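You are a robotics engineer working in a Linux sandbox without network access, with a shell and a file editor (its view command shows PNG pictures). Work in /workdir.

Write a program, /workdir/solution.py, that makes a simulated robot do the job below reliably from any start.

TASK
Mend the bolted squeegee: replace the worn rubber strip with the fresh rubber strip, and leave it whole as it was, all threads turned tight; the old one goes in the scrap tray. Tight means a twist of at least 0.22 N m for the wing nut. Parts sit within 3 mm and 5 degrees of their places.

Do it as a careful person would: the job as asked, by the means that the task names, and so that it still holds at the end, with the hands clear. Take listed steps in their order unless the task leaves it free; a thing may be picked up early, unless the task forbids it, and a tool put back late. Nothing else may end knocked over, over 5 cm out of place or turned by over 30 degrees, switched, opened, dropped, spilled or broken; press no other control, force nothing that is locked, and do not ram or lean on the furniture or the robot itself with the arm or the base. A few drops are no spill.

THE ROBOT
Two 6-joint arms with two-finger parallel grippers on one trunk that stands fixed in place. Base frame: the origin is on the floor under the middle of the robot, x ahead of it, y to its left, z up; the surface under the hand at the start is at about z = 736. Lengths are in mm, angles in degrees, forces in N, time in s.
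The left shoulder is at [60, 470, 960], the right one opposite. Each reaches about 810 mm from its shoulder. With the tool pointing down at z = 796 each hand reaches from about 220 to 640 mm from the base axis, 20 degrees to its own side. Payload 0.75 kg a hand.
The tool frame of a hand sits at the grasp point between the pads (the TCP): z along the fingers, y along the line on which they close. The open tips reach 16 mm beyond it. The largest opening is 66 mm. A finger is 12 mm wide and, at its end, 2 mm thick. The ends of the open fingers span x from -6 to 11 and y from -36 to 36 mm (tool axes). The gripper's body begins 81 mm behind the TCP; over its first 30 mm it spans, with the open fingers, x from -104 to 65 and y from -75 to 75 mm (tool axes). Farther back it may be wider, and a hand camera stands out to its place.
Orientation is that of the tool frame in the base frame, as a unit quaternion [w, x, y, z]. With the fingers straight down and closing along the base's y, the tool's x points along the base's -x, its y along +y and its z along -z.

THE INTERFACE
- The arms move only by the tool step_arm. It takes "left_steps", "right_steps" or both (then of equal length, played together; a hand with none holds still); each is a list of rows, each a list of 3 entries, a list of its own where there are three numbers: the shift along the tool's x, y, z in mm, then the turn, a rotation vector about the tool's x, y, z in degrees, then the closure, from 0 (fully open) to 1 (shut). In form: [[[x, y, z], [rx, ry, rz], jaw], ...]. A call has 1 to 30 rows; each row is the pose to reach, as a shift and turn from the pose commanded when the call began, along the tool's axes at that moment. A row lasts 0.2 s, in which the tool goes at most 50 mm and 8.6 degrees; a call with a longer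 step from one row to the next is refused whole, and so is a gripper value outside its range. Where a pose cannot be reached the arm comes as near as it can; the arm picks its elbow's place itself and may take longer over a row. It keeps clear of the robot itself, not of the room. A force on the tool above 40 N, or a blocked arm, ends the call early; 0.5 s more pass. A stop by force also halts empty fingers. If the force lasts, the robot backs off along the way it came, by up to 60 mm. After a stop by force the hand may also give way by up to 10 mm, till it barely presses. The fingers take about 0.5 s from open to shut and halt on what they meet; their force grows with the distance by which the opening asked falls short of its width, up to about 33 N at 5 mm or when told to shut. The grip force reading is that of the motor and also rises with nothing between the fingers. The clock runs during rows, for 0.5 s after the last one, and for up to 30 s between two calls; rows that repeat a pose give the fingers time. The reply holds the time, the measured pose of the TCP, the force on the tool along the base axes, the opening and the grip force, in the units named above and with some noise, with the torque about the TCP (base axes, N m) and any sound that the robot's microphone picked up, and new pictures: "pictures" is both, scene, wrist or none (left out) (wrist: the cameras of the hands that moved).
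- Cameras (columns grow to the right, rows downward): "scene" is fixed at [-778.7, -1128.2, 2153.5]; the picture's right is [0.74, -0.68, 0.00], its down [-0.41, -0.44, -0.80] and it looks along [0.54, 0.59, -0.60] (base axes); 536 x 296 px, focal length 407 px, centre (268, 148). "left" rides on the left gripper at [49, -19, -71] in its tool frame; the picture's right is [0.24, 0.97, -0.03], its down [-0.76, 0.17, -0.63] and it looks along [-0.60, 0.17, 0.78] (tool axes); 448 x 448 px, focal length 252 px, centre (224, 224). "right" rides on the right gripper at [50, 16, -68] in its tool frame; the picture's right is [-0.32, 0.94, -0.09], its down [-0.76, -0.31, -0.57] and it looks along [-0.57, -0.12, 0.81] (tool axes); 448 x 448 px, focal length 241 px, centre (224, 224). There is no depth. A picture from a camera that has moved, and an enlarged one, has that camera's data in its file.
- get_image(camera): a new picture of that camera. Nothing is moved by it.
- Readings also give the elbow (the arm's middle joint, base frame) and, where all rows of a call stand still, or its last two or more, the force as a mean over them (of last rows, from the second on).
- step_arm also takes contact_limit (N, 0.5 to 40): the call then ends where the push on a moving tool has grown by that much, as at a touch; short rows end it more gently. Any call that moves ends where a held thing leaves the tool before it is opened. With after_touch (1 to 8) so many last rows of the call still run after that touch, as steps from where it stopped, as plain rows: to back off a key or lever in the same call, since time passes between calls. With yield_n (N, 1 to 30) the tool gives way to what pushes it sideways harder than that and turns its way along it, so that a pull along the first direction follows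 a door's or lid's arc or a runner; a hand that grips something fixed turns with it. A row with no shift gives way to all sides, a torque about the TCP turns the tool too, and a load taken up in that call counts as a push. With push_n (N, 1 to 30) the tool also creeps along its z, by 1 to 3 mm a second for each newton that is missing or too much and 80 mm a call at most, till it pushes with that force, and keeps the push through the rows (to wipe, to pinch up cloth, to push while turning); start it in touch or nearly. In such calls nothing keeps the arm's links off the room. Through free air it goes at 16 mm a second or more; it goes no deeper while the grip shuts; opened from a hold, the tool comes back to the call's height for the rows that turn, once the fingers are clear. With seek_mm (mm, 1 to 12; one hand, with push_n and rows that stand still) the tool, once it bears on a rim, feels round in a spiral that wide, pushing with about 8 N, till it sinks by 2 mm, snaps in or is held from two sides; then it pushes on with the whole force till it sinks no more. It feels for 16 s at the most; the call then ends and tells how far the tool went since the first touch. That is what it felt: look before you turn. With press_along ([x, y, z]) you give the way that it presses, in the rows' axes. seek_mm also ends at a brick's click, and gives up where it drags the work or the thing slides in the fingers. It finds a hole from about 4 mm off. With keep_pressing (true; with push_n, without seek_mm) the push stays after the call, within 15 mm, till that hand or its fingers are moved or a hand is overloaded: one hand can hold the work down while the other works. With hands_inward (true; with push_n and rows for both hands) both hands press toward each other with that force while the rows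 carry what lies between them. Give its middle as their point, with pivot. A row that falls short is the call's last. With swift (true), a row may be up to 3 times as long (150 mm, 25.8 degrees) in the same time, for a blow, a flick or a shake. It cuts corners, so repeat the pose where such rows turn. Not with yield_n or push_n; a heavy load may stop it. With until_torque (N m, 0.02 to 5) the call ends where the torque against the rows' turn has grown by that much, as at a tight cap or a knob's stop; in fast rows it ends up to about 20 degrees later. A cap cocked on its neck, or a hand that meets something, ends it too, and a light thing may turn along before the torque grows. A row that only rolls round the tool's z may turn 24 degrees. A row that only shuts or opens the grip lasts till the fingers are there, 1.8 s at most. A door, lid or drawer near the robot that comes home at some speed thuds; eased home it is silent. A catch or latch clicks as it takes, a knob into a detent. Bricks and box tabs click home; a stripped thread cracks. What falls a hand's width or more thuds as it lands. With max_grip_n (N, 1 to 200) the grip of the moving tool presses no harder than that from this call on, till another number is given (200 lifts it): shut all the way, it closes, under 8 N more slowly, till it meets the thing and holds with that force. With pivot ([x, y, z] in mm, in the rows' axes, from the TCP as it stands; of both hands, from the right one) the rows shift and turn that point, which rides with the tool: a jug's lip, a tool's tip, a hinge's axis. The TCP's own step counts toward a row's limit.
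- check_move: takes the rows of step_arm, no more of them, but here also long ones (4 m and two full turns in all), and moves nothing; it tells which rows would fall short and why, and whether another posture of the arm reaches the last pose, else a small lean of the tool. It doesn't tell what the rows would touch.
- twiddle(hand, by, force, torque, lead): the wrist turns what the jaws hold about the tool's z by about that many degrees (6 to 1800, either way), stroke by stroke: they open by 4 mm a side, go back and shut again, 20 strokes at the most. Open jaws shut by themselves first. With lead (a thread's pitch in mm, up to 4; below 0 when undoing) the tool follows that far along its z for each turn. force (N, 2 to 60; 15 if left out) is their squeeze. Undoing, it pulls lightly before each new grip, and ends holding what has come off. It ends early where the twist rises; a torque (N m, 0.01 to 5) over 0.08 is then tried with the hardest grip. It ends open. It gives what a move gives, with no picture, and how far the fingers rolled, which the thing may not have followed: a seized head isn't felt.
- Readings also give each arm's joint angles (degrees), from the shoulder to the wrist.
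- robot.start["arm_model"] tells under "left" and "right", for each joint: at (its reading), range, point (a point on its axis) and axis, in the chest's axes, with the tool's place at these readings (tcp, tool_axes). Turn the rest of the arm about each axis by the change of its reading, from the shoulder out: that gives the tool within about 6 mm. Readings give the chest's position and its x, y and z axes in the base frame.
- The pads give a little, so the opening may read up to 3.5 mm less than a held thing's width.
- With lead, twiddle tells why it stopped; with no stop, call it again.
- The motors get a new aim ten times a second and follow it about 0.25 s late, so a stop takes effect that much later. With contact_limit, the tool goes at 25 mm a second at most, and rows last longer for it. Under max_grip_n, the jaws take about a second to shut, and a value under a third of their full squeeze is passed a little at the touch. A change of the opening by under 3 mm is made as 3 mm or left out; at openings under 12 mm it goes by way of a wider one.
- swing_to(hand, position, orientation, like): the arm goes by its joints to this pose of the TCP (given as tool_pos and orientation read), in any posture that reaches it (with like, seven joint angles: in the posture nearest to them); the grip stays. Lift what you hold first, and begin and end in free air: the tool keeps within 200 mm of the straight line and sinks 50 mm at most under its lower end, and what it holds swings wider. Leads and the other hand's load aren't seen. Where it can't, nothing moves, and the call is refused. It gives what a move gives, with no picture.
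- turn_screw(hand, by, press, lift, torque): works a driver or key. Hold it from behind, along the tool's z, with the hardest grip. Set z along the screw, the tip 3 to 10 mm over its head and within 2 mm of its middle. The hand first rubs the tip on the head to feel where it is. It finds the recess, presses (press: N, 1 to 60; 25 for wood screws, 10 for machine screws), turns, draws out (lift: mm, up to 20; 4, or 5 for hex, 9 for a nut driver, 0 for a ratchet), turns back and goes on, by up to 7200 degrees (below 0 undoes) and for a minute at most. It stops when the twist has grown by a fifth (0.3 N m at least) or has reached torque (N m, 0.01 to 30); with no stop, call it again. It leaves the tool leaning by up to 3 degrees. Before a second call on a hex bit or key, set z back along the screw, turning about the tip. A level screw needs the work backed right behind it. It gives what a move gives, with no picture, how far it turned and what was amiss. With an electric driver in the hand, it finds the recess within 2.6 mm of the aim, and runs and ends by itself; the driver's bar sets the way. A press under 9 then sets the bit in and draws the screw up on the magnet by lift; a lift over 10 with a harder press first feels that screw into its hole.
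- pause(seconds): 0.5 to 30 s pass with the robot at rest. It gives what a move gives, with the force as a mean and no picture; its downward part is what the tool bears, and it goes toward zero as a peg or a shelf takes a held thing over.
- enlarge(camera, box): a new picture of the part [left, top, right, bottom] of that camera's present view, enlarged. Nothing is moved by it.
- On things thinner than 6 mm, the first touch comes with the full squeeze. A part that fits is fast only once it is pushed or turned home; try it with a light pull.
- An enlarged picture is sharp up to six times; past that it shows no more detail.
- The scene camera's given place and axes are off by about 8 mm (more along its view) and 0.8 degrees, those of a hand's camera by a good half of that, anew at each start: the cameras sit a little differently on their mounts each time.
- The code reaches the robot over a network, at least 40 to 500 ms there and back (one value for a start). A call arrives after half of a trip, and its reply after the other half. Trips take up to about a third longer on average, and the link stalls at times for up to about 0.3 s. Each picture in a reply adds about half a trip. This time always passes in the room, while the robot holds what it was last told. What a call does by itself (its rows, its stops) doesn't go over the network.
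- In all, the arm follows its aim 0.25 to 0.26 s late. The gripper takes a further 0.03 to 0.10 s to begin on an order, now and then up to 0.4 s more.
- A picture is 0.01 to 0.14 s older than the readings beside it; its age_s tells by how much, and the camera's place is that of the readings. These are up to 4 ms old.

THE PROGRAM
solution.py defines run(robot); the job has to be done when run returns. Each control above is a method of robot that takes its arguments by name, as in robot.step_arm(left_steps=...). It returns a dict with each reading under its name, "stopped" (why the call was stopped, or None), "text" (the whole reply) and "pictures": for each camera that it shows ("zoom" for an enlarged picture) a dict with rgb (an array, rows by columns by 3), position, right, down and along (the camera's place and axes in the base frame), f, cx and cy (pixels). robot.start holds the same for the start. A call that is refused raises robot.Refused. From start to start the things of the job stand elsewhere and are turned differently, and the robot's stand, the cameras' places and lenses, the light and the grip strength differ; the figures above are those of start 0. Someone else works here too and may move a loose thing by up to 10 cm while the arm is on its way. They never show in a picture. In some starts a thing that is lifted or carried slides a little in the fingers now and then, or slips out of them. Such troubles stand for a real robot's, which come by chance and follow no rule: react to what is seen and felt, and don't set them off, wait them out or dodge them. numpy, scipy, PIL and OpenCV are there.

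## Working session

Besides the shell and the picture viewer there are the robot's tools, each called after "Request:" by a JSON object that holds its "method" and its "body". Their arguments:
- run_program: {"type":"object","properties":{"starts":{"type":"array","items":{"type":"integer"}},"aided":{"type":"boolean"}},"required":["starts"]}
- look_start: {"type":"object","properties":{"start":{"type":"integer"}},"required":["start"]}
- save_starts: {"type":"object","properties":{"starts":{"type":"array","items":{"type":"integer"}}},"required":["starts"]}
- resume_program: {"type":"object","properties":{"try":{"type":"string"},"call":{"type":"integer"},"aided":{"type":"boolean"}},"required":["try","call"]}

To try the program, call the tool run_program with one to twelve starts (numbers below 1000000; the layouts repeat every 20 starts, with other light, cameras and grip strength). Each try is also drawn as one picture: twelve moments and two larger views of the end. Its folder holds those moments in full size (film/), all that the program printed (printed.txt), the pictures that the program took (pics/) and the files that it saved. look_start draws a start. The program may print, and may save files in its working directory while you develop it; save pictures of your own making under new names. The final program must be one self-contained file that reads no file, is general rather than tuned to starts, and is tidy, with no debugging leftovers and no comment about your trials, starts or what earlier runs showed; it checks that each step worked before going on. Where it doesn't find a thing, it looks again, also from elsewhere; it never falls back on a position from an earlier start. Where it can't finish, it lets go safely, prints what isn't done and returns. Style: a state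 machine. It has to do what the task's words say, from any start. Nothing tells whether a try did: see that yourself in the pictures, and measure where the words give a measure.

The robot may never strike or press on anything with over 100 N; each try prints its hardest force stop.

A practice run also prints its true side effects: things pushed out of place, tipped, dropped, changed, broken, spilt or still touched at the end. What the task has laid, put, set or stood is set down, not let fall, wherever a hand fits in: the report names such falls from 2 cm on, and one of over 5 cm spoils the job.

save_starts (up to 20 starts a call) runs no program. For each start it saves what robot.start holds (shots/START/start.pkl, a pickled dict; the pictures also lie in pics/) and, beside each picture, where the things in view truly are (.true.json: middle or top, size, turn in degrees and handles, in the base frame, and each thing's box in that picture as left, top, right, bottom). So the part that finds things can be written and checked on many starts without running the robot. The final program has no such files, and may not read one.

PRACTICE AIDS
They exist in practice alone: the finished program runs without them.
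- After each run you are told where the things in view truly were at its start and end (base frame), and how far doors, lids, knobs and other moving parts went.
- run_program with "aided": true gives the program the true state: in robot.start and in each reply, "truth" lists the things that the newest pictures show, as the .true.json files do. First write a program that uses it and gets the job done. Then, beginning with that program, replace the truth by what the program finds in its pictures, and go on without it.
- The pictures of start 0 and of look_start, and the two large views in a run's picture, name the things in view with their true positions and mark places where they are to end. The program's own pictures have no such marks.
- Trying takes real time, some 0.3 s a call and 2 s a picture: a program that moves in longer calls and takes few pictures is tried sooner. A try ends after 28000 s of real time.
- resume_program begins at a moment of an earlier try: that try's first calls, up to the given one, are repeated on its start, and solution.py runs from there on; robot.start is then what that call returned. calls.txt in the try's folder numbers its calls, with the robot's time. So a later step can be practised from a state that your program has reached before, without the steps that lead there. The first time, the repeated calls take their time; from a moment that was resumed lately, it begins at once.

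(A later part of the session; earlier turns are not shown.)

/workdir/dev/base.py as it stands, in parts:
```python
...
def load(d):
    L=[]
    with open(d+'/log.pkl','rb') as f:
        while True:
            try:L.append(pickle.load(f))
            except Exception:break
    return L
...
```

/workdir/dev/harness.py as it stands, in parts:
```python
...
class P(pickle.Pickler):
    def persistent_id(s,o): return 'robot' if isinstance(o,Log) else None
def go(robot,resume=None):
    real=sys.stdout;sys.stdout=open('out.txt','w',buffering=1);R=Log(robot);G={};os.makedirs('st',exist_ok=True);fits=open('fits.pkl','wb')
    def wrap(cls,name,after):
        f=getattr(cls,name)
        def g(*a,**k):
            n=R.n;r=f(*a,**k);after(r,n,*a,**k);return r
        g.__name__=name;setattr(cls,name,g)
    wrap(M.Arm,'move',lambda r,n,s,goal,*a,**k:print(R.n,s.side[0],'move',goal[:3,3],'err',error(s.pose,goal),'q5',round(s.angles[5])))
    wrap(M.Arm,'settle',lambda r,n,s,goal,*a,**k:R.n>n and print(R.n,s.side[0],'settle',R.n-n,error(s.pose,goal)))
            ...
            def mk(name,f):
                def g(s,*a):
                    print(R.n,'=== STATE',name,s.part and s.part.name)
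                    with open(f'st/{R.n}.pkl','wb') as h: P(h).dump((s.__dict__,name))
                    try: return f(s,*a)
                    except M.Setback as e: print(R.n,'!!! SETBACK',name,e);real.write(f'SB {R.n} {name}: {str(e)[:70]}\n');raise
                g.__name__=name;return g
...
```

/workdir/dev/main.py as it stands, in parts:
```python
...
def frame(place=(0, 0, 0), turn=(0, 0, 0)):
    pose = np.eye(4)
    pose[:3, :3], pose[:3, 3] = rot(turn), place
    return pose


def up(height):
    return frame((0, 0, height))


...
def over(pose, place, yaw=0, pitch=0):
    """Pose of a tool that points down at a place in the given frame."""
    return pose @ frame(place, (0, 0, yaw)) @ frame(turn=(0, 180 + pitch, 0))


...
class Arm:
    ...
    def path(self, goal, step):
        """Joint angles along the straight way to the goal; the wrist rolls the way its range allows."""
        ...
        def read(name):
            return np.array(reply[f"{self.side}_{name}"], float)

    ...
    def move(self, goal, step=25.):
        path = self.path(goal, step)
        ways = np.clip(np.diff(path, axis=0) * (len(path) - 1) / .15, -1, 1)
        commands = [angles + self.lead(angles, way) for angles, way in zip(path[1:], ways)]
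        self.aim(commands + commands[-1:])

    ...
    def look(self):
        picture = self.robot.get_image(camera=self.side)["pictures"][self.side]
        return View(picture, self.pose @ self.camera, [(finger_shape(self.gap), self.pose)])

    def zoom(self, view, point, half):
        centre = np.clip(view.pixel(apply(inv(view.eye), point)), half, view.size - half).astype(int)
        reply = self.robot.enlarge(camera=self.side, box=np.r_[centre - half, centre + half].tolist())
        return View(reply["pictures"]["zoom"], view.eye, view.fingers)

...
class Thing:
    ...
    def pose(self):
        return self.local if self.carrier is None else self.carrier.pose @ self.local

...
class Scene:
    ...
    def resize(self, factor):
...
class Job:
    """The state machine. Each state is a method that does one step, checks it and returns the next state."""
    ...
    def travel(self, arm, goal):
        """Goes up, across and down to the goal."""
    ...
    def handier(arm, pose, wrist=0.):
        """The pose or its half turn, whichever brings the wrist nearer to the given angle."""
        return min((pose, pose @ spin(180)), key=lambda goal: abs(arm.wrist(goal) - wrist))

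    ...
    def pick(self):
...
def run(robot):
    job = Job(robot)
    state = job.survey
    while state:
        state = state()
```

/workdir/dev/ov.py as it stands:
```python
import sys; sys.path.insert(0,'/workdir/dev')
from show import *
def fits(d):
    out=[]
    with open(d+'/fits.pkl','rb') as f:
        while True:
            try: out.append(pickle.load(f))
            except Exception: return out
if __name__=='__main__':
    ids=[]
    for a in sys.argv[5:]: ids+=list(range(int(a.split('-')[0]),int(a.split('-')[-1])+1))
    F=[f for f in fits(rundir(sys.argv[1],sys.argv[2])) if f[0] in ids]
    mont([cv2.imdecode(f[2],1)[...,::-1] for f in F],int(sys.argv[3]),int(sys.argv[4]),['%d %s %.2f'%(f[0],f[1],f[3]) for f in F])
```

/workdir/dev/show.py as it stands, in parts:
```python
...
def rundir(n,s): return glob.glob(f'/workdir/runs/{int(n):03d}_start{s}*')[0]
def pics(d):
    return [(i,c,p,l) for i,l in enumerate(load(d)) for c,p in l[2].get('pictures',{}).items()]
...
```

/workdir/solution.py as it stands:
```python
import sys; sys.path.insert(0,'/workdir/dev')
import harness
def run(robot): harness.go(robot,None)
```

```bash
cd /workdir && cat dev/base.py && ls runs | tail -5 && ls runs/016_start0 && grep -n "STATE\|SETBACK" runs/016_start0/out.txt && tail -n 60 runs/016_start0/out.txt | cut -c1-230
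```

```text
import numpy as np, pickle, os, time
from scipy.spatial.transform import Rotation as Rot
np.set_printoptions(precision=2,suppress=True,linewidth=200)
def q2R(q): return Rot.from_quat([q[1],q[2],q[3],q[0]]).as_matrix()
def R2q(R):
    x,y,z,w=Rot.from_matrix(R).as_quat(); return [float(w),float(x),float(y),float(z)]
def rv2R(v): return Rot.from_rotvec(v,degrees=True).as_matrix()
def R2rv(R): return Rot.from_matrix(R).as_rotvec(degrees=True)
def mk(R=np.eye(3),p=(0,0,0)):
    T=np.eye(4);T[:3,:3]=R;T[:3,3]=p;return T
inv=np.linalg.inv
DOWN=np.diag([-1.,1,-1])
def pose(p,yaw,pitch=0):
    return mk(rv2R([0,0,yaw])@rv2R([0,pitch,0])@DOWN,p)
IDX=[0,1,3,4,5,6]
class Kin:
    def __init__(s,start,h):
        m=start['arm_model'][h]; c=np.array(start['chest position'])
        s.q0=np.array(m['at'])[IDX]; s.pt=np.array(m['point'])[IDX]+c; a=np.array(m['axis'])[IDX]; s.ax=a/np.linalg.norm(a,axis=1)[:,None]
        s.rng=np.array(m['range'])[IDX]
        s.T0=mk(Rot.from_matrix(np.array(m['tool_axes']).T).as_matrix(),np.array(m['tcp'])+c)
    def fk(s,q,jac=False):
        T=np.eye(4);A=[];P=[]
        for a,p,d in zip(s.ax,s.pt,q-s.q0):
            A.append(T[:3,:3]@a);P.append(T[:3,:3]@p+T[:3,3])
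            R=rv2R(a*d);T=T@mk(R,p-R@p)
        T=T@s.T0
        if not jac: return T
        A=np.array(A);P=np.array(P)
        return T,np.vstack([np.cross(A,T[:3,3]-P).T*np.pi/180,A.T])
    def ik(s,T,q):
        q=np.array(q,float)
        for i in range(50):
            F,J=s.fk(q,True); e=np.r_[T[:3,3]-F[:3,3],R2rv(T[:3,:3]@F[:3,:3].T)]
            if np.abs(e).max()<1e-3: break
            d=np.linalg.solve(J.T@J+1e-4*np.eye(6),J.T@e); q+=d*min(1,20/np.abs(d).max())
        return q
class Log:
    def __init__(s,robot): s.r=robot;s.start=robot.start;s.Refused=robot.Refused;s.f=open('log.pkl','wb');pickle.dump(('start',{},robot.start,{}),s.f);s.n=0;s.tag={}
    def __getattr__(s,n):
        def f(**kw):
            t=time.time();o=getattr(s.r,n)(**kw);s.n+=1;s.tag['real']=time.time()-t;pickle.dump((n,kw,o,dict(s.tag)),s.f);s.f.flush();return o
        return f
def load(d):
    L=[]
    with open(d+'/log.pkl','rb') as f:
        while True:
            try:L.append(pickle.load(f))
            except Exception:break
    return L
class Arm:
    def __init__(s,robot,h):
        s.r=robot;s.h=h;s.last=robot.start;s.kin=Kin(robot.start,h)
        s.cmd=s.T;s.jaw=0
    @property
    def T(s): return mk(q2R(s.last[s.h+'_orientation']),s.last[s.h+'_tool_pos'])
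    @property
    def q(s): return s.kin.ik(s.T,np.array(s.last[s.h+'_joint angles'])[IDX])
    def swing(s,T):
        s.r.tag['cmd']=T
        s.last=s.r.swing_to(hand=s.h,position=[float(x) for x in T[:3,3]],orientation=R2q(T[:3,:3]));s.cmd=T;s.show()
    def show(s):
        o=s.last;print(s.r.n,o['t'],'cmd',s.cmd[:3,3],'err',s.T[:3,3]-s.cmd[:3,3],R2rv(s.T[:3,:3]@s.cmd[:3,:3].T),'dq',s.kin.ik(s.cmd,s.q)-s.q,o[s.h+'_ft_force'],o[s.h+'_finger_gap'],o['stopped'])
    def rows(s,Ts,**kw):
        rows=[]
        for T in Ts:
            D=inv(s.cmd)@T;rows.append([[float(x) for x in D[:3,3]],[float(x) for x in R2rv(D[:3,:3])],s.jaw])
        s.r.tag['cmd']=Ts[-1]
        s.last=s.r.step_arm(**{s.h+'_steps':rows},**kw);s.cmd=Ts[-1];s.show();return s.last
    def go(s,T,step=30,hold=0,**kw):
        D=inv(s.cmd)@T;d=D[:3,3];rv=R2rv(D[:3,:3])
        n=int(max(1,np.ceil(np.linalg.norm(d)/step),np.ceil(np.linalg.norm(rv)/8)))
        return s.rows([s.cmd@mk(rv2R(rv*k/n),d*k/n) for k in range(1,n+1)]+[T]*hold,**kw)
015_start0
015_start14
015_start4
016_start0
016_start14
calls.txt
film
film.png
fits.pkl
log.pkl
out.txt
pics
printed.txt
solution.py
st
1:2 === STATE survey None
44:32 === STATE unscrew wing nut
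189:150 === STATE park wing nut
201:158 === STATE unscrew wing nut
340:273 === STATE park wing nut
352:281 === STATE unscrew wing nut
486:391 === STATE park wing nut
498:399 === STATE pick clamp bar
515:414 === STATE park clamp bar
527:423 === STATE pick worn strip
544:439 === STATE hand_over worn strip
557:450 !!! SETBACK hand_over the worn strip is not where it was
414   SEE clamp bar 0.93  [364.  158.2 778.7] h -2.2 d [ 0.1  0.4 -0.2  0.2  0.1  0.1] loc [ 5.1  0.4 18.8]
414 === STATE park clamp bar
415 l move [363.4 153.  849.9] err [ 0.7  0.7  2.  -0.  -0.1 -0.1] q5 -47
417 l move [415.8 452.8 853.7] err [ 1.6  0.3  2.1 -0.3 -0.4 -0.1] q5 86
418     true fr[338, 451, 758]/-96/0 cl[412, 444, 838]/84/1 wi[522, 513, 758]/-96/0 wi[515, 433, 758]/-96/0 wi[506, 350, 758]/84/0 wo[348, 156, 753]/-93/0
418   SEE parts board 0.76  [445.4 444.1 733.7] h -6.0 d [ 0.1 -0.5 -1.4 -0.1 -0.  -0.2] 
418   SEE clamp bar 0.92  [413.2 447.2 832.7] h 174.2 d [-0.1 -0.3 -0.1  0.  -0.1 -0. ] loc [ 5.4  0.4 18.9]
419 l move [416.1 452.7 778.4] err [ 1.7  0.5  2.3  0.  -0.4 -0.2] q5 85
420 l move [416.1 452.7 771.4] err [-0.8  0.5 -1.5  0.1  0.3  0. ] q5 84
421 l grip 34 34.0
422 l move [416.9 452.1 802.9] err [ 1.  -0.9 -0.3 -0.2  0.   0.1] q5 84
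423     true fr[338, 451, 758]/-96/0 cl[415, 444, 759]/84/0 wi[515, 433, 758]/-96/0 wi[506, 350, 758]/84/0 wo[348, 156, 753]/-93/0
423   SEE clamp bar 0.95  [416.  446.9 754.3] h 173.9 d [ 0.1  0.1  0.2 -0.   0.  -0. ] 
423 === STATE pick worn strip
424 l move [416.  453.  849.9] err [ 1.2  0.3  0.3  0.2  0.  -0.1] q5 84
426 l move [353.2 166.1 849.9] err [-0.1 -0.7  1.3  0.1  0.   0.1] q5 -48
427 l move [353.2 166.1 795.3] err [ 0.2 -1.6  1.9 -0.3 -0.4  0.1] q5 -48
428     true fr[338, 451, 758]/-96/0 cl[415, 444, 759]/84/0 wi[515, 433, 758]/-96/0 wi[506, 350, 758]/84/0 wo[348, 156, 753]/-93/0
428   SEE squeegee 0.94  [364.7 158.3 735.2] h -2.5 d [-0.4  0.8  0.7 -0.2 -0.1  0. ] 
429 l move [352.8 166.9 785.9] err [ 0.1 -0.1  1.7 -0.1 -0.2  0.1] q5 -48
430 l move [352.8 166.9 765.9] err [ 0.8 -0.1  0.8  0.  -0.1  0.2] q5 -48
431     true fr[338, 451, 758]/-96/0 cl[415, 444, 759]/84/0 wi[515, 433, 758]/-96/0 wi[506, 350, 758]/84/0 wo[348, 156, 753]/-93/0
431   SEE squeegee 0.88  [364.4 157.8 735.4] h -2.5 d [-0.2 -0.5  0.2 -0.1 -0.2 -0. ] 
435 l settle 4 [-0.2 -0.4  0.1 -0.2  0.3  0.3]
436 l grip 0 48.5
437     true fr[338, 451, 758]/-96/0 cl[415, 444, 759]/84/0 wi[515, 433, 758]/-96/0 wi[506, 350, 758]/84/0 wo[349, 156, 753]/-93/0
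437   SEE worn strip 0.93  [365.1 158.  747.5] h -2.6 d [ 0.6  0.2 -0.1  0.  -1.  -0.1] loc [-8.2 12.6 18.6]
438 l move [352.8 166.7 791.1] err [ 1.1 -0.6  2.9 -0.1 -0.3 -0.1] q5 -48
439     true fr[338, 451, 758]/-96/0 cl[415, 444, 759]/84/0 wi[515, 433, 758]/-96/0 wi[506, 350, 758]/84/0 wo[348, 157, 769]/-93/2
439   SEE worn strip 0.60  [363.8 158.3 768.9] h -2.3 d [-0.1 -0.3 -0.7 -2.8  0.9  0.2] loc [-8.5 12.5 19.3]
439 === STATE hand_over worn strip
440 r move [ 400.  -180.   974.9] err [ 0.7  0.7  0.8  0.  -0.1 -0.3] q5 36
441     true fr[338, 451, 758]/-96/0 cl[415, 444, 759]/84/0 wo[348, 157, 769]/-93/2
441   SEE scrap tray 0.84  [351.  -77.8 732.3] h 163.1 d [ 3.  -1.8 -2.6  0.6  0.6  3. ] 
442     true fr[338, 451, 758]/-96/0 cl[415, 444, 759]/84/0 wo[348, 157, 769]/-93/2
444 camera True [ 51.2  12.8 -67.7]
445 r move [ 300.  -330.   994.9] err [-0.7 -0.6 -0.1  0.1 -0.3 -0.9] q5 29
446 l move [351.7 167.3 849.9] err [ 1.8 -1.9  4.4 -0.2 -0.3 -0.2] q5 -48
447 l move [364.4 120.  924.9] err [ 2.4 -0.8  4.  -0.7 -0.5  0.1] q5 -45
448 l move [364.4 120.  924.9] err [ 1.4 -0.1  4.9 -1.  -0.2  0.3] q5 -66
449 l move [364.4   0.  924.9] err [ 1.7 -0.3  4.7 -0.8 -0.4  0.4] q5 -62
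450     true fr[338, 451, 758]/-96/0 cl[415, 444, 759]/84/0 wo[365, -7, 929]/4/122
450   SEE worn strip 0.31 FAIL [371.8 -17.9 907.5] h 168.3 d [ 0.7  0.9  0.2 -0.2  2.8 -1.3] loc [-8.5 12.5 19.3]
450 !!! SETBACK hand_over the worn strip is not where it was
Traceback (most recent call last):
  File "/workdir/dev/harness.py", line 63, in go
    try: M.run(R)
         ~~~~~^^^
  File "/workdir/dev/main.py", line 1066, in run
    state = state()
  File "/workdir/dev/harness.py", line 53, in g
    try: return f(s,*a)
                ~^^^^^^
  File "/workdir/dev/main.py", line 957, in hand_over
    self.observe(worn)
    ~~~~~~~~~~~~^^^^^^
  File "/workdir/dev/main.py", line 723, in observe
    raise Setback(f"the {thing.name} is not where it was")
main.Setback: the worn strip is not where it was
END cpu 21.885932149000002
```

```bash
cd /workdir && grep -n "board\|STATE\|SETBACK\|CAL" runs/016_start14/out.txt | cut -c1-200; cat summ.py; python3 summ.py 14
```

```text
1:2 === STATE survey None
46:CAL [ 0.   0.2 -0.4 -0.2  0.3 -4.9] 0.938 left over 0.97
50:37   SEE parts board 0.13 FAIL [392.6 457.  729.2] h 41.1 d [ 0.6  5.  -1.  -0.1 -0.   1.1] 
53:39   SEE parts board 0.28 FAIL [602.2 616.6 723.7] h 97.4 d [ 6.2  0.6 -6.6  0.5  1.1 -2.6] 
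56:41   SEE parts board 0.32 FAIL [423.3 181.8 713.3] h -171.1 d [ 11.3  -6.2 -17.    1.6   1.3  -1.1] 
59:43   SEE parts board 0.41 FAIL [406.3 259.2 722.7] h 6.2 d [ 2.3 -8.8 -7.6  0.3  0.2 -3.8] 
62:45   SEE parts board 0.52 FAIL [367.5 508.4 728.1] h 95.8 d [-0.5  8.4 -2.2  0.1 -0.1 -4.2] 
65:47   SEE parts board no guess
68:49   SEE parts board no guess
71:51   SEE parts board 0.55 FAIL [377.7 478.  732.3] h -174.3 d [-10.3  -6.    2.   -0.5  -0.2   5.7] 
74:53   SEE parts board no guess
77:55   SEE parts board 0.46 FAIL [421.  367.3 733.1] h 96.0 d [-7.  11.3  2.8  0.3  0.2 -4. ] 
80:57   SEE parts board 0.45 FAIL [376.6 478.2 731.9] h 5.7 d [-3.4  2.2  1.7  0.2 -0.2 -4.3] 
83:59   SEE parts board no guess
86:61   SEE parts board 0.32 FAIL [384.8 386.9 733.2] h -174.2 d [ 0.8 -1.1  2.9  0.2 -0.  -4.2] 
89:63   SEE parts board 0.71  [408.5 481.1 731.7] h -174.3 d [ 8.5 -2.9  1.4  0.5  0.1 -4.3] 
90:63 === STATE unscrew wing nut
208:158 === STATE park wing nut
212:161   SEE parts board 0.48 FAIL [403.5 480.1 732. ] h -174.1 d [-5.  -1.   0.4 -0.1 -0.1  0.2] 
213:161 !!! SETBACK park the parts board is not where it was
224:    view = self.observe(scene.board)
227:main.Setback: the parts board is not where it was
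import json,pickle,sys
for s in map(int,sys.argv[1:]):
    t=json.load(open(f'shots/{s}/pics/000_scene.true.json'))['things']
    d=pickle.load(open(f'shots/{s}/start.pkl','rb'))
    print('==',s,d['left_tool_pos'],d['right_tool_pos'],d['chest position'],d['pictures']['scene']['position'],d['pictures']['scene']['f'])
    for x in t:
        if x['name'] in('scrap',): continue
        print('   ',x['name'],x.get('centre'),x['size'],x['yaw'],x.get('tilt'),x.get('foot_top_z'))
== 14 [303.1, 325.7, 1037.4] [289.2, -22.0, 1016.4] [-0.0, -0.1, 960.0] [-483.8 1228.5 1856.8] 406.6
    bolted squeegee [352.0, 179.0, 751.0] [188.0, 86.0, 38.0] -82.0 0 [732.0, 769.0]
    fresh rubber strip [237.0, 462.0, 753.0] [188.0, 45.0, 8.0] -84.0 0 [747.0, 758.0]
    clamp bar [324.0, 175.0, 755.0] [188.0, 23.0, 8.0] -82.0 0 [752.0, 759.0]
    wing nut [315.0, 240.0, 771.0] [32.0, 13.0, 20.0] -87.0 0 [761.0, 781.0]
    wing nut [324.0, 175.0, 769.0] [32.0, 13.0, 20.0] 62.0 0 [759.0, 779.0]
    wing nut [334.0, 110.0, 769.0] [32.0, 13.0, 20.0] -82.0 0 [759.0, 779.0]
    worn rubber strip [313.0, 174.0, 747.0] [188.0, 45.0, 8.0] -82.0 0 [743.0, 752.0]
    scrap tray [352.0, -89.0, 746.0] [245.0, 100.0, 28.0] -89.0 0 [732.0, 760.0]
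    squeegee parts board [335.0, 472.0, 741.0] [225.0, 291.0, 19.0] -84.0 0 [732.0, 751.0]
    leaflet [643.0, 261.0, 865.0] [420.0, 193.0, 265.0] -84.0 0 [732.0, 997.0]
```

```bash
cd /workdir && python3 dev/show.py 16 0 3 560 428 431 437 439 441 450 && cp pics/m.png pics/m1.png && python3 dev/ov.py 16 14 4 420 37 39 45 51 57 63 161 && cp pics/m.png pics/m2.png
```

```text
(no output)
```

View /workdir/pics/m1.png

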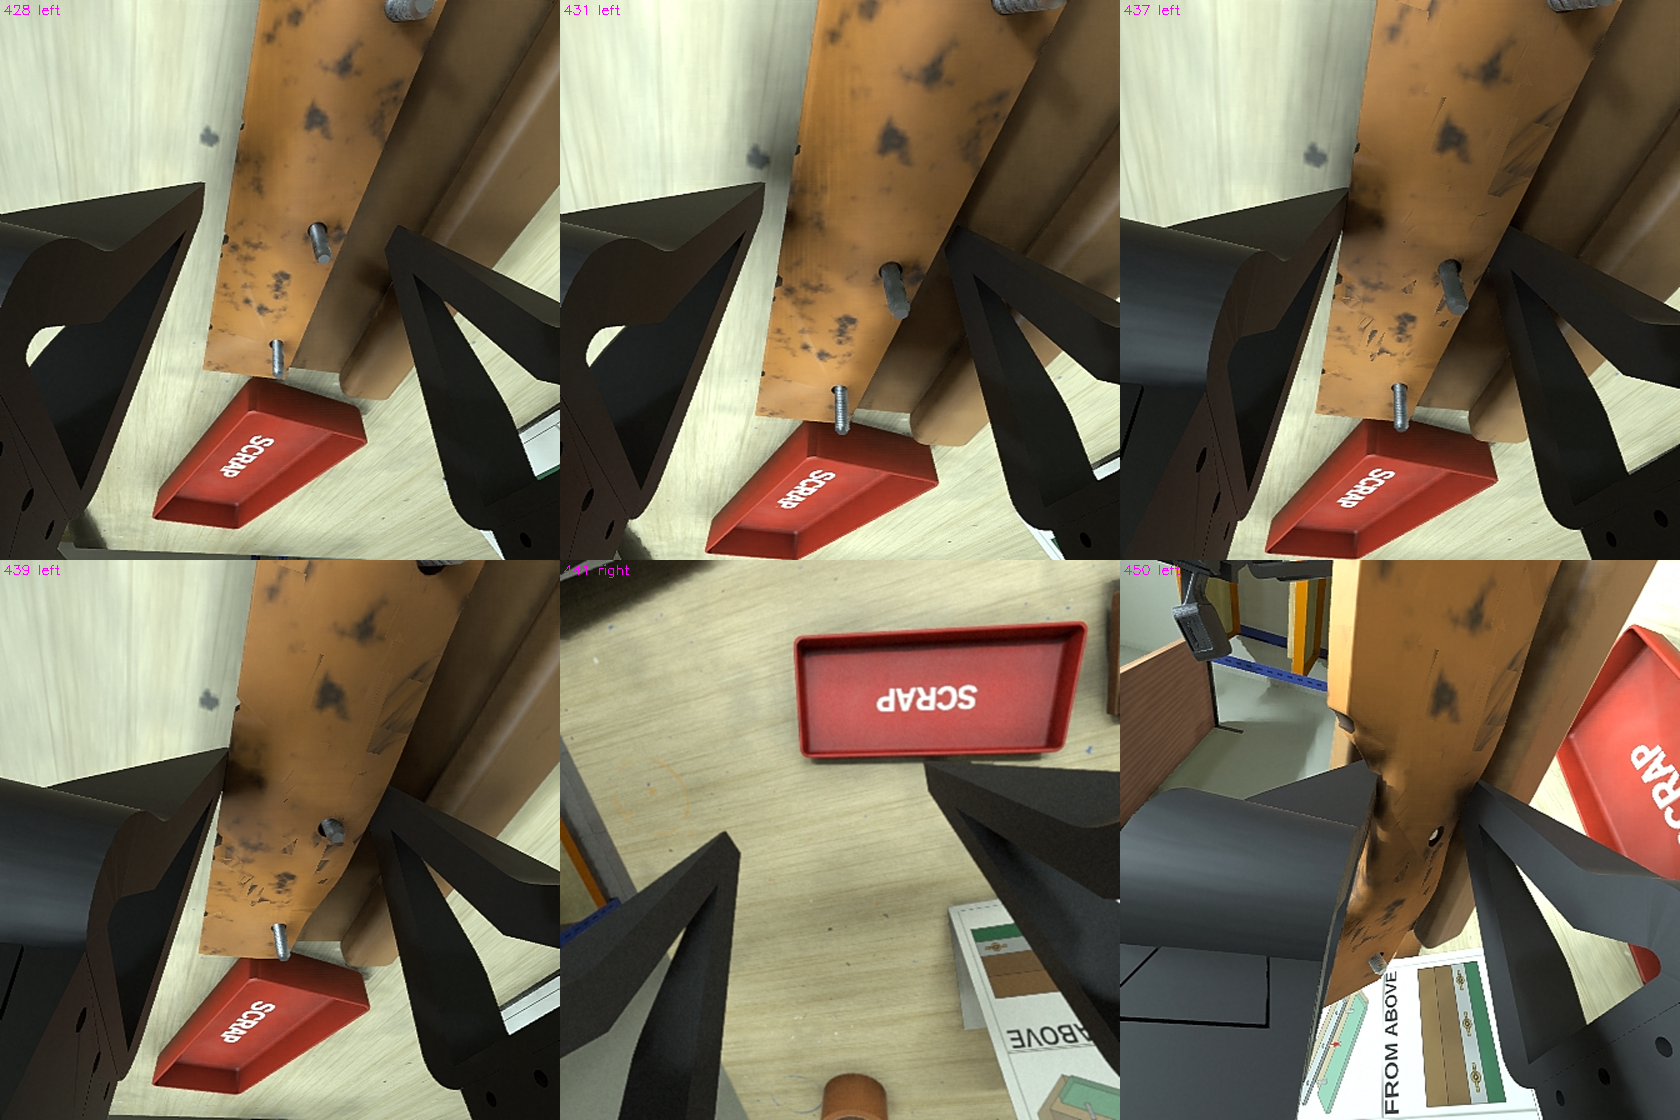

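View /workdir/pics/m2.png

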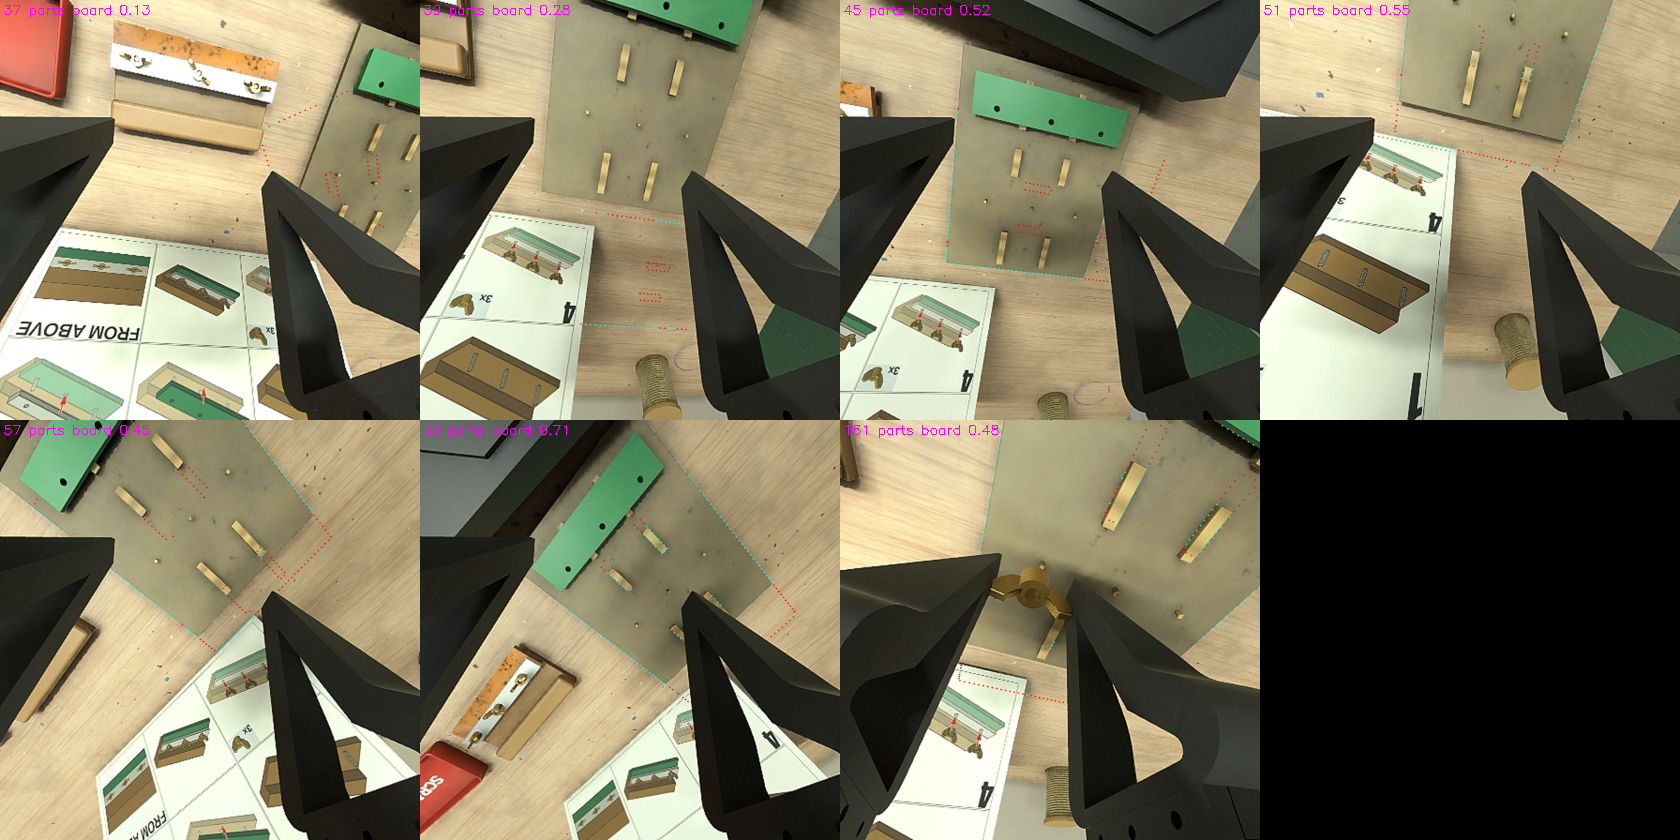

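```bash
cd /workdir && cat dev/crop.py && python3 dev/crop.py 16 0 140,130,340,350 3 620 437 439 450 && python3 - <<'E'
import sys; sys.path.insert(0,'dev')
from base import *
L=load('runs/016_start0')
for i in (431,436,437,438,439,441,446,447,448,450):
    n,kw,o,t=L[i]
    print(i,n,o['t'],o['left_tool_pos'],o['left_ft_force'],o['left_wrist_torque'],o['left_finger_gap'],o['left_finger_force'])
    if 'truth' in o and n=='get_image':
        for x in o['truth']:
            if x['name'][:2] in('bo','wo'): print('    ',{k:v for k,v in x.items() if k!='box'})
E
```

```text
import sys; sys.path.insert(0,'/workdir/dev')
from show import *
P=pics(rundir(sys.argv[1],sys.argv[2]));x0,y0,x1,y1=map(int,sys.argv[3].split(','));ids=[]
for a in sys.argv[6:]: ids+=list(range(int(a.split('-')[0]),int(a.split('-')[-1])+1))
S=[x for x in P if x[0] in ids]
mont([x[2]['rgb'][y0:y1,x0:x1] for x in S],int(sys.argv[4]),int(sys.argv[5]),[f'{x[0]} {x[1]}' for x in S])Traceback (most recent call last):
  File "<stdin>", line 6, in <module>
KeyError: 't'
```

View /workdir/pics/m.png

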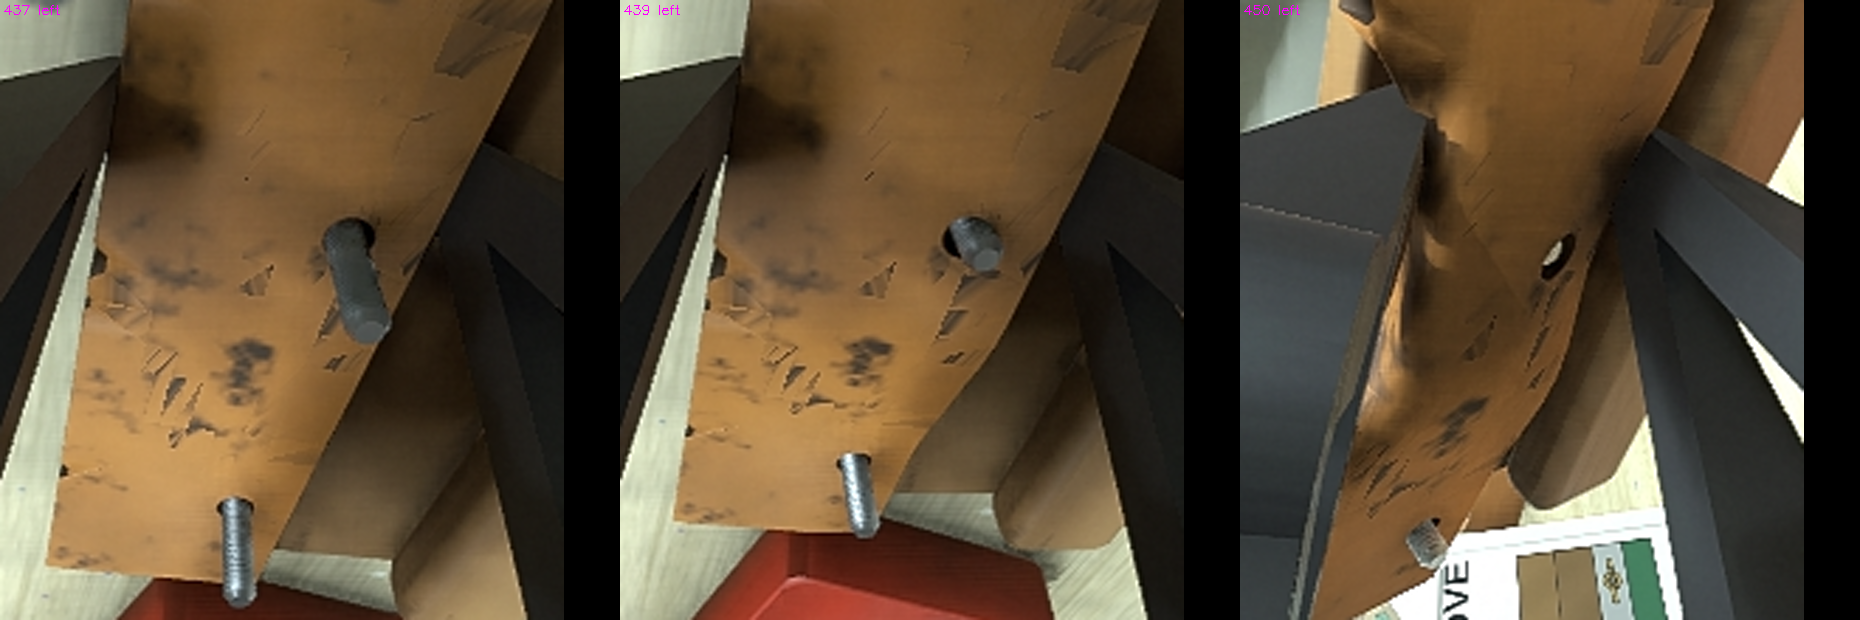

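```bash
cd /workdir && python3 - <<'E'
import sys; sys.path.insert(0,'dev')
from base import *
L=load('runs/016_start0')
for i in (431,435,436,437,438,439,441,446,447,448,450):
    n,kw,o,t=L[i]
    if 't' in o: print(i,n,o['t'],o['left_tool_pos'],o['left_ft_force'],o['left_wrist_torque'],o['left_finger_gap'],o['left_finger_force'])
    if 'truth' in o and n=='get_image':
        for x in o['truth']:
            if x['name'][:2] in('bo','wo'): print(i,'    ',{k:v for k,v in x.items() if k not in('box','boxes')})
E
python3 - <<'E'
import cv2
im=cv2.imread('/workdir/start0/pics/000_scene.png');print(im.shape)
E
ls pics | head -50
```

```text
431      {'name': 'bolted squeegee', 'centre': [391.0, 153.0, 756.0], 'size': [203.0, 94.0, 41.0], 'yaw': -92.0, 'tilt': 0, 'foot_top_z': [736.0, 777.0]}
431      {'name': 'worn rubber strip', 'centre': [348.0, 156.0, 753.0], 'size': [203.0, 49.0, 9.0], 'yaw': -93.0, 'tilt': 0, 'foot_top_z': [748.0, 757.0]}
435 step_arm 652.9 [349.2, 165.0, 765.8] [2.6, -2.5, -0.9] [0.33, 0.25, -0.03] 63.3 0.0
436 step_arm 654.4 [349.2, 165.0, 765.8] [-2.7, 3.5, 0.1] [-0.29, -0.19, 0.03] 48.5 32.8
437      {'name': 'bolted squeegee', 'centre': [391.0, 153.0, 756.0], 'size': [203.0, 94.0, 41.0], 'yaw': -92.0, 'tilt': 0, 'foot_top_z': [736.0, 777.0]}
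437      {'name': 'worn rubber strip', 'centre': [349.0, 156.0, 753.0], 'size': [203.0, 49.0, 9.0], 'yaw': -93.0, 'tilt': 0, 'foot_top_z': [748.0, 758.0]}
438 step_arm 657.4 [348.0, 165.4, 787.9] [-2.2, 0.2, -10.8] [-0.25, -0.28, -0.01] 48.5 32.4
439      {'name': 'bolted squeegee', 'centre': [390.0, 155.0, 761.0], 'size': [203.0, 94.0, 41.0], 'yaw': -92.0, 'tilt': 6, 'foot_top_z': [736.0, 787.0]}
439      {'name': 'worn rubber strip', 'centre': [348.0, 157.0, 769.0], 'size': [203.0, 49.0, 9.0], 'yaw': -93.0, 'tilt': 2, 'foot_top_z': [757.0, 781.0]}
441      {'name': 'bolted squeegee', 'centre': [390.0, 156.0, 762.0], 'size': [203.0, 94.0, 41.0], 'yaw': -92.0, 'tilt': 7, 'foot_top_z': [736.0, 787.0]}
441      {'name': 'worn rubber strip', 'centre': [348.0, 157.0, 769.0], 'size': [203.0, 49.0, 9.0], 'yaw': -93.0, 'tilt': 2, 'foot_top_z': [757.0, 781.0]}
446 step_arm 666.8 [345.9, 166.9, 845.1] [-1.5, 2.4, -13.2] [-0.28, -0.13, -0.01] 48.5 33.5
447 step_arm 668.5 [357.5, 118.1, 920.4] [-11.9, 15.1, -5.8] [-0.36, -0.14, 0.0] 28.1 31.4
448 step_arm 673.2 [367.1, 120.5, 921.9] [-10.5, 3.8, 3.2] [0.56, -0.02, 0.08] 27.8 30.7
450      {'name': 'bolted squeegee', 'centre': [367.0, -36.0, 900.0], 'size': [203.0, 94.0, 41.0], 'yaw': 4.0, 'tilt': 122, 'foot_top_z': [848.0, 952.0]}
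450      {'name': 'worn rubber strip', 'centre': [365.0, -7.0, 929.0], 'size': [203.0, 49.0, 9.0], 'yaw': 4.0, 'tilt': 122, 'foot_top_z': [903.0, 954.0]}
(296, 536, 3)
m.png
m1.png
m2.png
```

```bash
cd /workdir && python3 - <<'E'
s=open('dev/harness.py').read()
s=s.replace("def go(robot,resume=None):","def go(robot,resume=None,exp=None):")
s=s.replace("    try: M.run(R)\n","    try:\n        if exp:\n            import importlib;j=M.Job(R);importlib.import_module(exp).go(j,R)\n        else: M.run(R)\n")
open('dev/harness.py','w').write(s)
E
cat > mk.sh <<'E'
#!/bin/bash
# mk.sh [dev|final|resume RUN_DIR CALL [EXP]]
cd /workdir; cat src/[1-9]_*.py > dev/main.py; python3 -m py_compile dev/main.py || exit 1
if [ "$1" = final ]; then cp dev/main.py solution.py; exit; fi
R=None; [ "$1" = resume ] && R="'/workdir/runs/$2/st/$3.pkl'"
X=None; [ -n "$4" ] && X="'$4'"
printf "import sys; sys.path.insert(0,'/workdir/dev')\nimport harness\ndef run(robot): harness.go(robot,$R,$X)\n" > solution.py
E
cat > dev/e1.py <<'E'
from main import *
def tr(R,side='left'):
    o=R.r.get_image(camera=side)
    for x in o['truth']:
        if x['name'][:2] in('bo','wo','fr'): print('   ',x['name'][:2],x['centre'],x['yaw'],x['tilt'],x['foot_top_z'])
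def go(j,R):
    s,L,Rr=j.scene,j.left,j.right
    j.part=s.fresh
    try: j.pick()
    except Setback as e: print(e)
    tr(R)
    j.travel(L,over(up(s.table),(330,100,130),0))
    L.look();tr(R)
    Rr.move(over(up(s.table),(300,-300,260)))
    Rr.move(j.handier(Rr,frame((330,-100,s.table+130),(-100,0,0))))
    v=Rr.look()
    Rr.zoom(v,s.fresh.pose[:3,3],140)
E
./mk.sh resume 016_start0 423 e1
```

```text
(no output)
```

Request:
{"method": "resume_program", "body": {"try": "016_start0", "call": 423, "aided": true}}

```text
start 0: the program ran to its end; ended at 661 s after 20 calls; force stops 0; side effects: sq fresh is still touched; picture: runs/017_start0/film.png
truly, at the start (base frame, mm): bolted squeegee middle [403.0, 166.0, 756.0], turned -98.0 degrees; fresh rubber strip middle [338.0, 451.0, 758.0], turned -96.0 degrees; clamp bar middle [373.0, 170.0, 761.0], turned -97.0 degrees; wing nut middle [382.0, 241.0, 776.0], turned -98.0 degrees; wing nut middle [373.0, 170.0, 777.0], turned -23.0 degrees; wing nut middle [364.0, 100.0, 777.0], turned -13.0 degrees; worn rubber strip middle [361.0, 172.0, 753.0], turned -97.0 degrees; scrap top [362.0, -98.0, 740.0], turned -108.0 degrees; scrap tray middle [362.0, -98.0, 750.0], turned -108.0 degrees; squeegee parts board middle [445.0, 440.0, 746.0], turned -96.0 degrees; leaflet middle [701.0, 69.0, 869.0], turned -96.0 degrees
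truly, at the end (base frame, mm): bolted squeegee middle [391.0, 153.0, 756.0], turned -92.0 degrees; fresh rubber strip middle [321.0, 98.0, 845.0], turned 180.0 degrees; clamp bar middle [415.0, 444.0, 759.0], turned 84.0 degrees; wing nut middle [522.0, 513.0, 758.0], turned -96.0 degrees; wing nut middle [515.0, 433.0, 758.0], turned -96.0 degrees; wing nut middle [506.0, 350.0, 758.0], turned 84.0 degrees; worn rubber strip middle [348.0, 156.0, 753.0], turned -93.0 degrees; scrap tray middle [362.0, -98.0, 750.0], turned -108.0 degrees; leaflet middle [701.0, 69.0, 869.0], turned -96.0 degrees; squeegee parts board middle [445.0, 440.0, 746.0], turned -96.0 degrees
440     true fr[321, 98, 845]/180/2 cl[415, 444, 759]/84/0 wi[522, 513, 758]/-96/0 wi[515, 433, 758]/-96/0 wi[506, 350, 758]/84/0 wo[348, 156, 753]/-93/0
```

```bash
cd /workdir && grep -v true runs/017_start0/out.txt | cut -c1-200; python3 dev/show.py 17 0; python3 dev/show.py 17 0 3 600 14-30
```

```text
423 === STATE pick fresh strip
424 l move [416.  453.  849.9] err [ 1.  -0.1  0.9  0.1  0.  -0.1] q5 84
425 l move [340.6 459.3 849.9] err [ 0.9 -0.1 -0.5  0.   0.1 -0.1] q5 85
426 l move [340.6 459.3 803.5] err [ 0.5 -0.3  0.2  0.1  0.1  0.1] q5 85
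427   SEE fresh strip 0.90  [352.6 452.4 754.9] h -5.7 d [ 0.2 -1.2 -0.  -0.  -0.   0.1] 
428 l move [340.8 458.1 793.4] err [-0.  -0.4  0.4 -0.1 -0.1  0.2] q5 85
429 l move [340.8 458.1 773.4] err [ 0.5  0.1  1.3 -0.  -0.2 -0.1] q5 85
430   SEE fresh strip 0.97  [352.2 452.5 754.5] h -5.7 d [-0.3  0.2 -0.4 -0.  -0.1 -0. ] 
431 l grip 0 48.5
432   SEE fresh strip 0.96  [351.9 452.4 755. ] h -5.7 d [-0.3 -0.2  0.5 -0.1 -0.7  0. ] loc [  4.5 -12.1  17.1]
433 l move [340.4 458.  797.1] err [ 0.4  0.1  1.2 -0.3  0.1 -0.1] q5 86
434   SEE fresh strip 0.65  [351.6 451.9 778.7] h -5.1 d [ 0.  -0.5 -0.1 -2.9 -0.2  0.4] loc [  4.9 -12.2  17.2]
    bo [391.0, 153.0, 756.0] -92.0 0 [736.0, 777.0]
    fr [338.0, 451.0, 779.0] -96.0 1 [770.0, 789.0]
    wo [348.0, 156.0, 753.0] -93.0 0 [748.0, 757.0]
435 l move [340.  457.9 849.9] err [-0.2  0.3  1.5 -0.2 -0.1 -0.2] q5 87
436 l move [330.  100.  864.9] err [ 1.6 -0.2  3.4  0.1 -0.2 -0.3] q5 53
    bo [391.0, 153.0, 756.0] -92.0 0 [736.0, 777.0]
    fr [321.0, 98.0, 845.0] 180.0 2 [835.0, 855.0]
    wo [348.0, 156.0, 753.0] -93.0 0 [748.0, 757.0]
438 r move [ 300.  -300.   994.9] err [-0.8  0.9  1.4  0.1  0.  -0.3] q5 35
439 r move [ 330.  -100.   864.9] err [-1.   0.2  0.1  0.1  1.  -0.1] q5 -72
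END cpu 0.3627996480000001
[(0, 'l'), (4, 'l'), (7, 'l'), (9, 'l'), (11, 'l'), (14, 'l'), (17, 'r'), (18, 'z')]
```

View /workdir/pics/m.png

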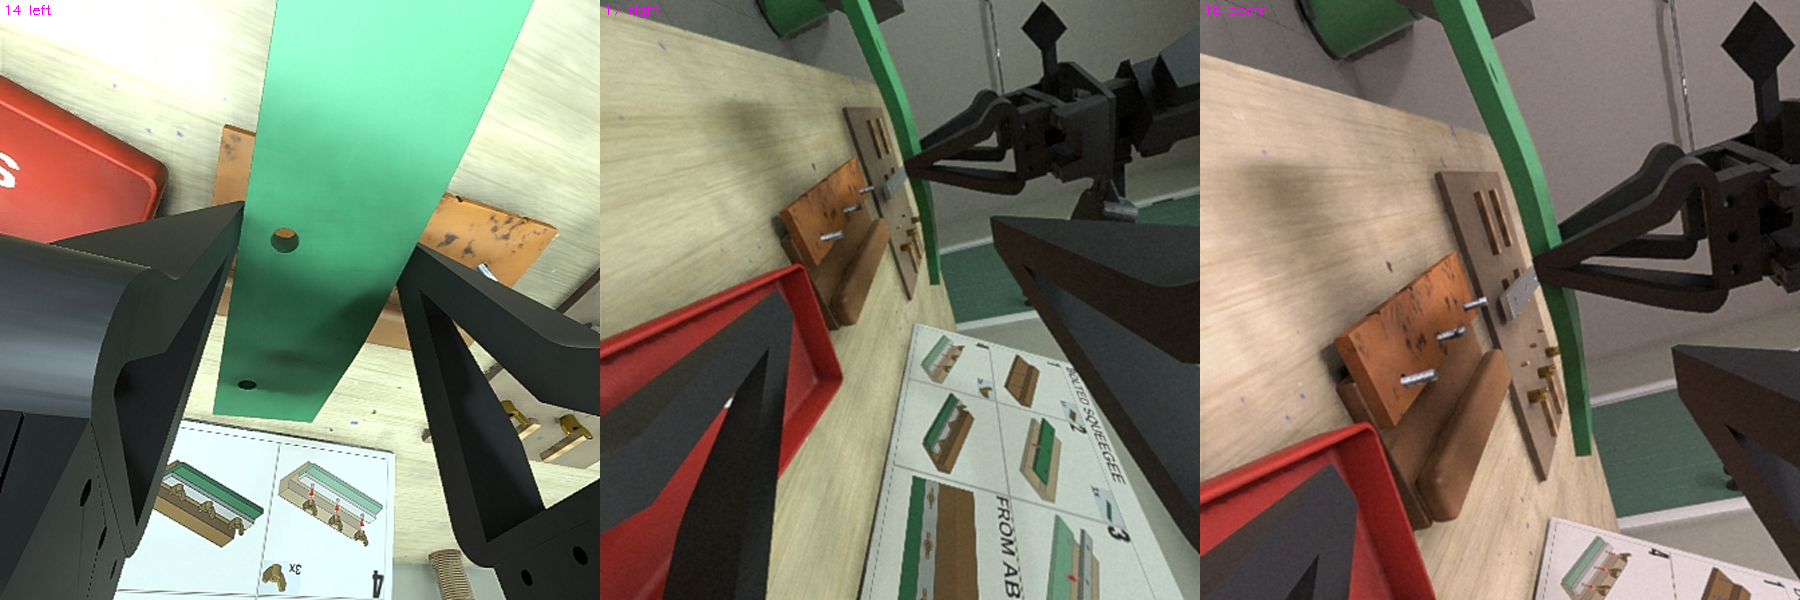

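```bash
cd /workdir && cat > dev/t14.py <<'E'
import sys; sys.path.insert(0,'/workdir/dev')
from show import *
P=pics(rundir(17,0))
p=[x for x in P if x[0]==18][0][2]
im=p['rgb'].astype(float)
g=im[...,1]-(im[...,0]+im[...,2])/2
R=np.array([p['right'],p['down'],p['along']]).T;e=np.array(p['position'])
out=[]
for r in range(2,340,8):
    row=g[r];m=np.where(row>18)[0];m=m[m>120]
    if len(m)<5: continue
    a=m[0];th=(row[a+2]+row[a-3])/2;k=a-3
    while row[k+1]<th:k+=1
    c=k+(th-row[k])/(row[k+1]-row[k])
    d=R@np.array([(c+.5-p['cx'])/p['f'],(r+.5-p['cy'])/p['f'],1])
    X=e+d*(73.5-e[1])/d[1];out.append(X)
out=np.array(out)
for a,b in zip(out[:-1],out[1:]): print(a.round(1),round(np.degrees(np.arctan2(b[2]-a[2],b[0]-a[0])),1))
cv2.imwrite('pics/m.png',cv2.resize(np.rot90(p['rgb'][:360,130:330]),None,fx=4.5,fy=4.5,interpolation=cv2.INTER_CUBIC)[...,::-1])
E
python3 dev/t14.py | paste - - - | cut -c1-150
```

```text
[240.4  73.5 827.4] -50.0	[242.4  73.5 824.9] -45.0	[244.6  73.5 822.7] nan
[nan nan nan] nan	[259.8  73.5 851.2] 6.9	[263.   73.5 851.5] 8.6
[266.3  73.5 852. ] 6.7	[269.6  73.5 852.4] 5.2	[272.9  73.5 852.7] 8.6
[276.4  73.5 853.3] 6.5	[279.9  73.5 853.7] 10.2	[283.6  73.5 854.3] 7.4
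[287.3  73.5 854.8] 10.3	[291.1  73.5 855.5] 8.3	[294.9  73.5 856.1] 4.9
[298.8  73.5 856.4] 7.5	[302.8  73.5 856.9] 5.3	[306.8  73.5 857.3] -0.2
[310.8  73.5 857.3] 0.5	[314.9  73.5 857.3] 1.8	[319.1  73.5 857.4] -0.1
[323.4  73.5 857.4] -1.6	[327.7  73.5 857.3] 0.6	[332.2  73.5 857.4] 0.5
[356.3  73.5 857.6] 4.5	[361.6  73.5 858. ] 0.2	[366.9  73.5 858. ] 1.7
[372.4  73.5 858.2] -7.3	[377.8  73.5 857.5] 4.7	[383.6  73.5 857.9] -11.1
[389.2  73.5 856.8] -11.8	[394.9  73.5 855.7] -8.0	[400.9  73.5 854.8] -7.3
[407.1  73.5 854. ] -8.0	[413.4  73.5 853.1] -8.4	[419.9  73.5 852.2] -5.6
[426.7  73.5 851.5] -7.7	[433.6  73.5 850.6] -7.8	/workdir/dev/t14.py:14: RuntimeWarning: divide by zero encountered in scalar divide
  c=k+(th-row[k])/(row[k+1]-row[k])
/workdir/dev/t14.py:16: RuntimeWarning: invalid value encountered in divide
  X=e+d*(73.5-e[1])/d[1];out.append(X)
```

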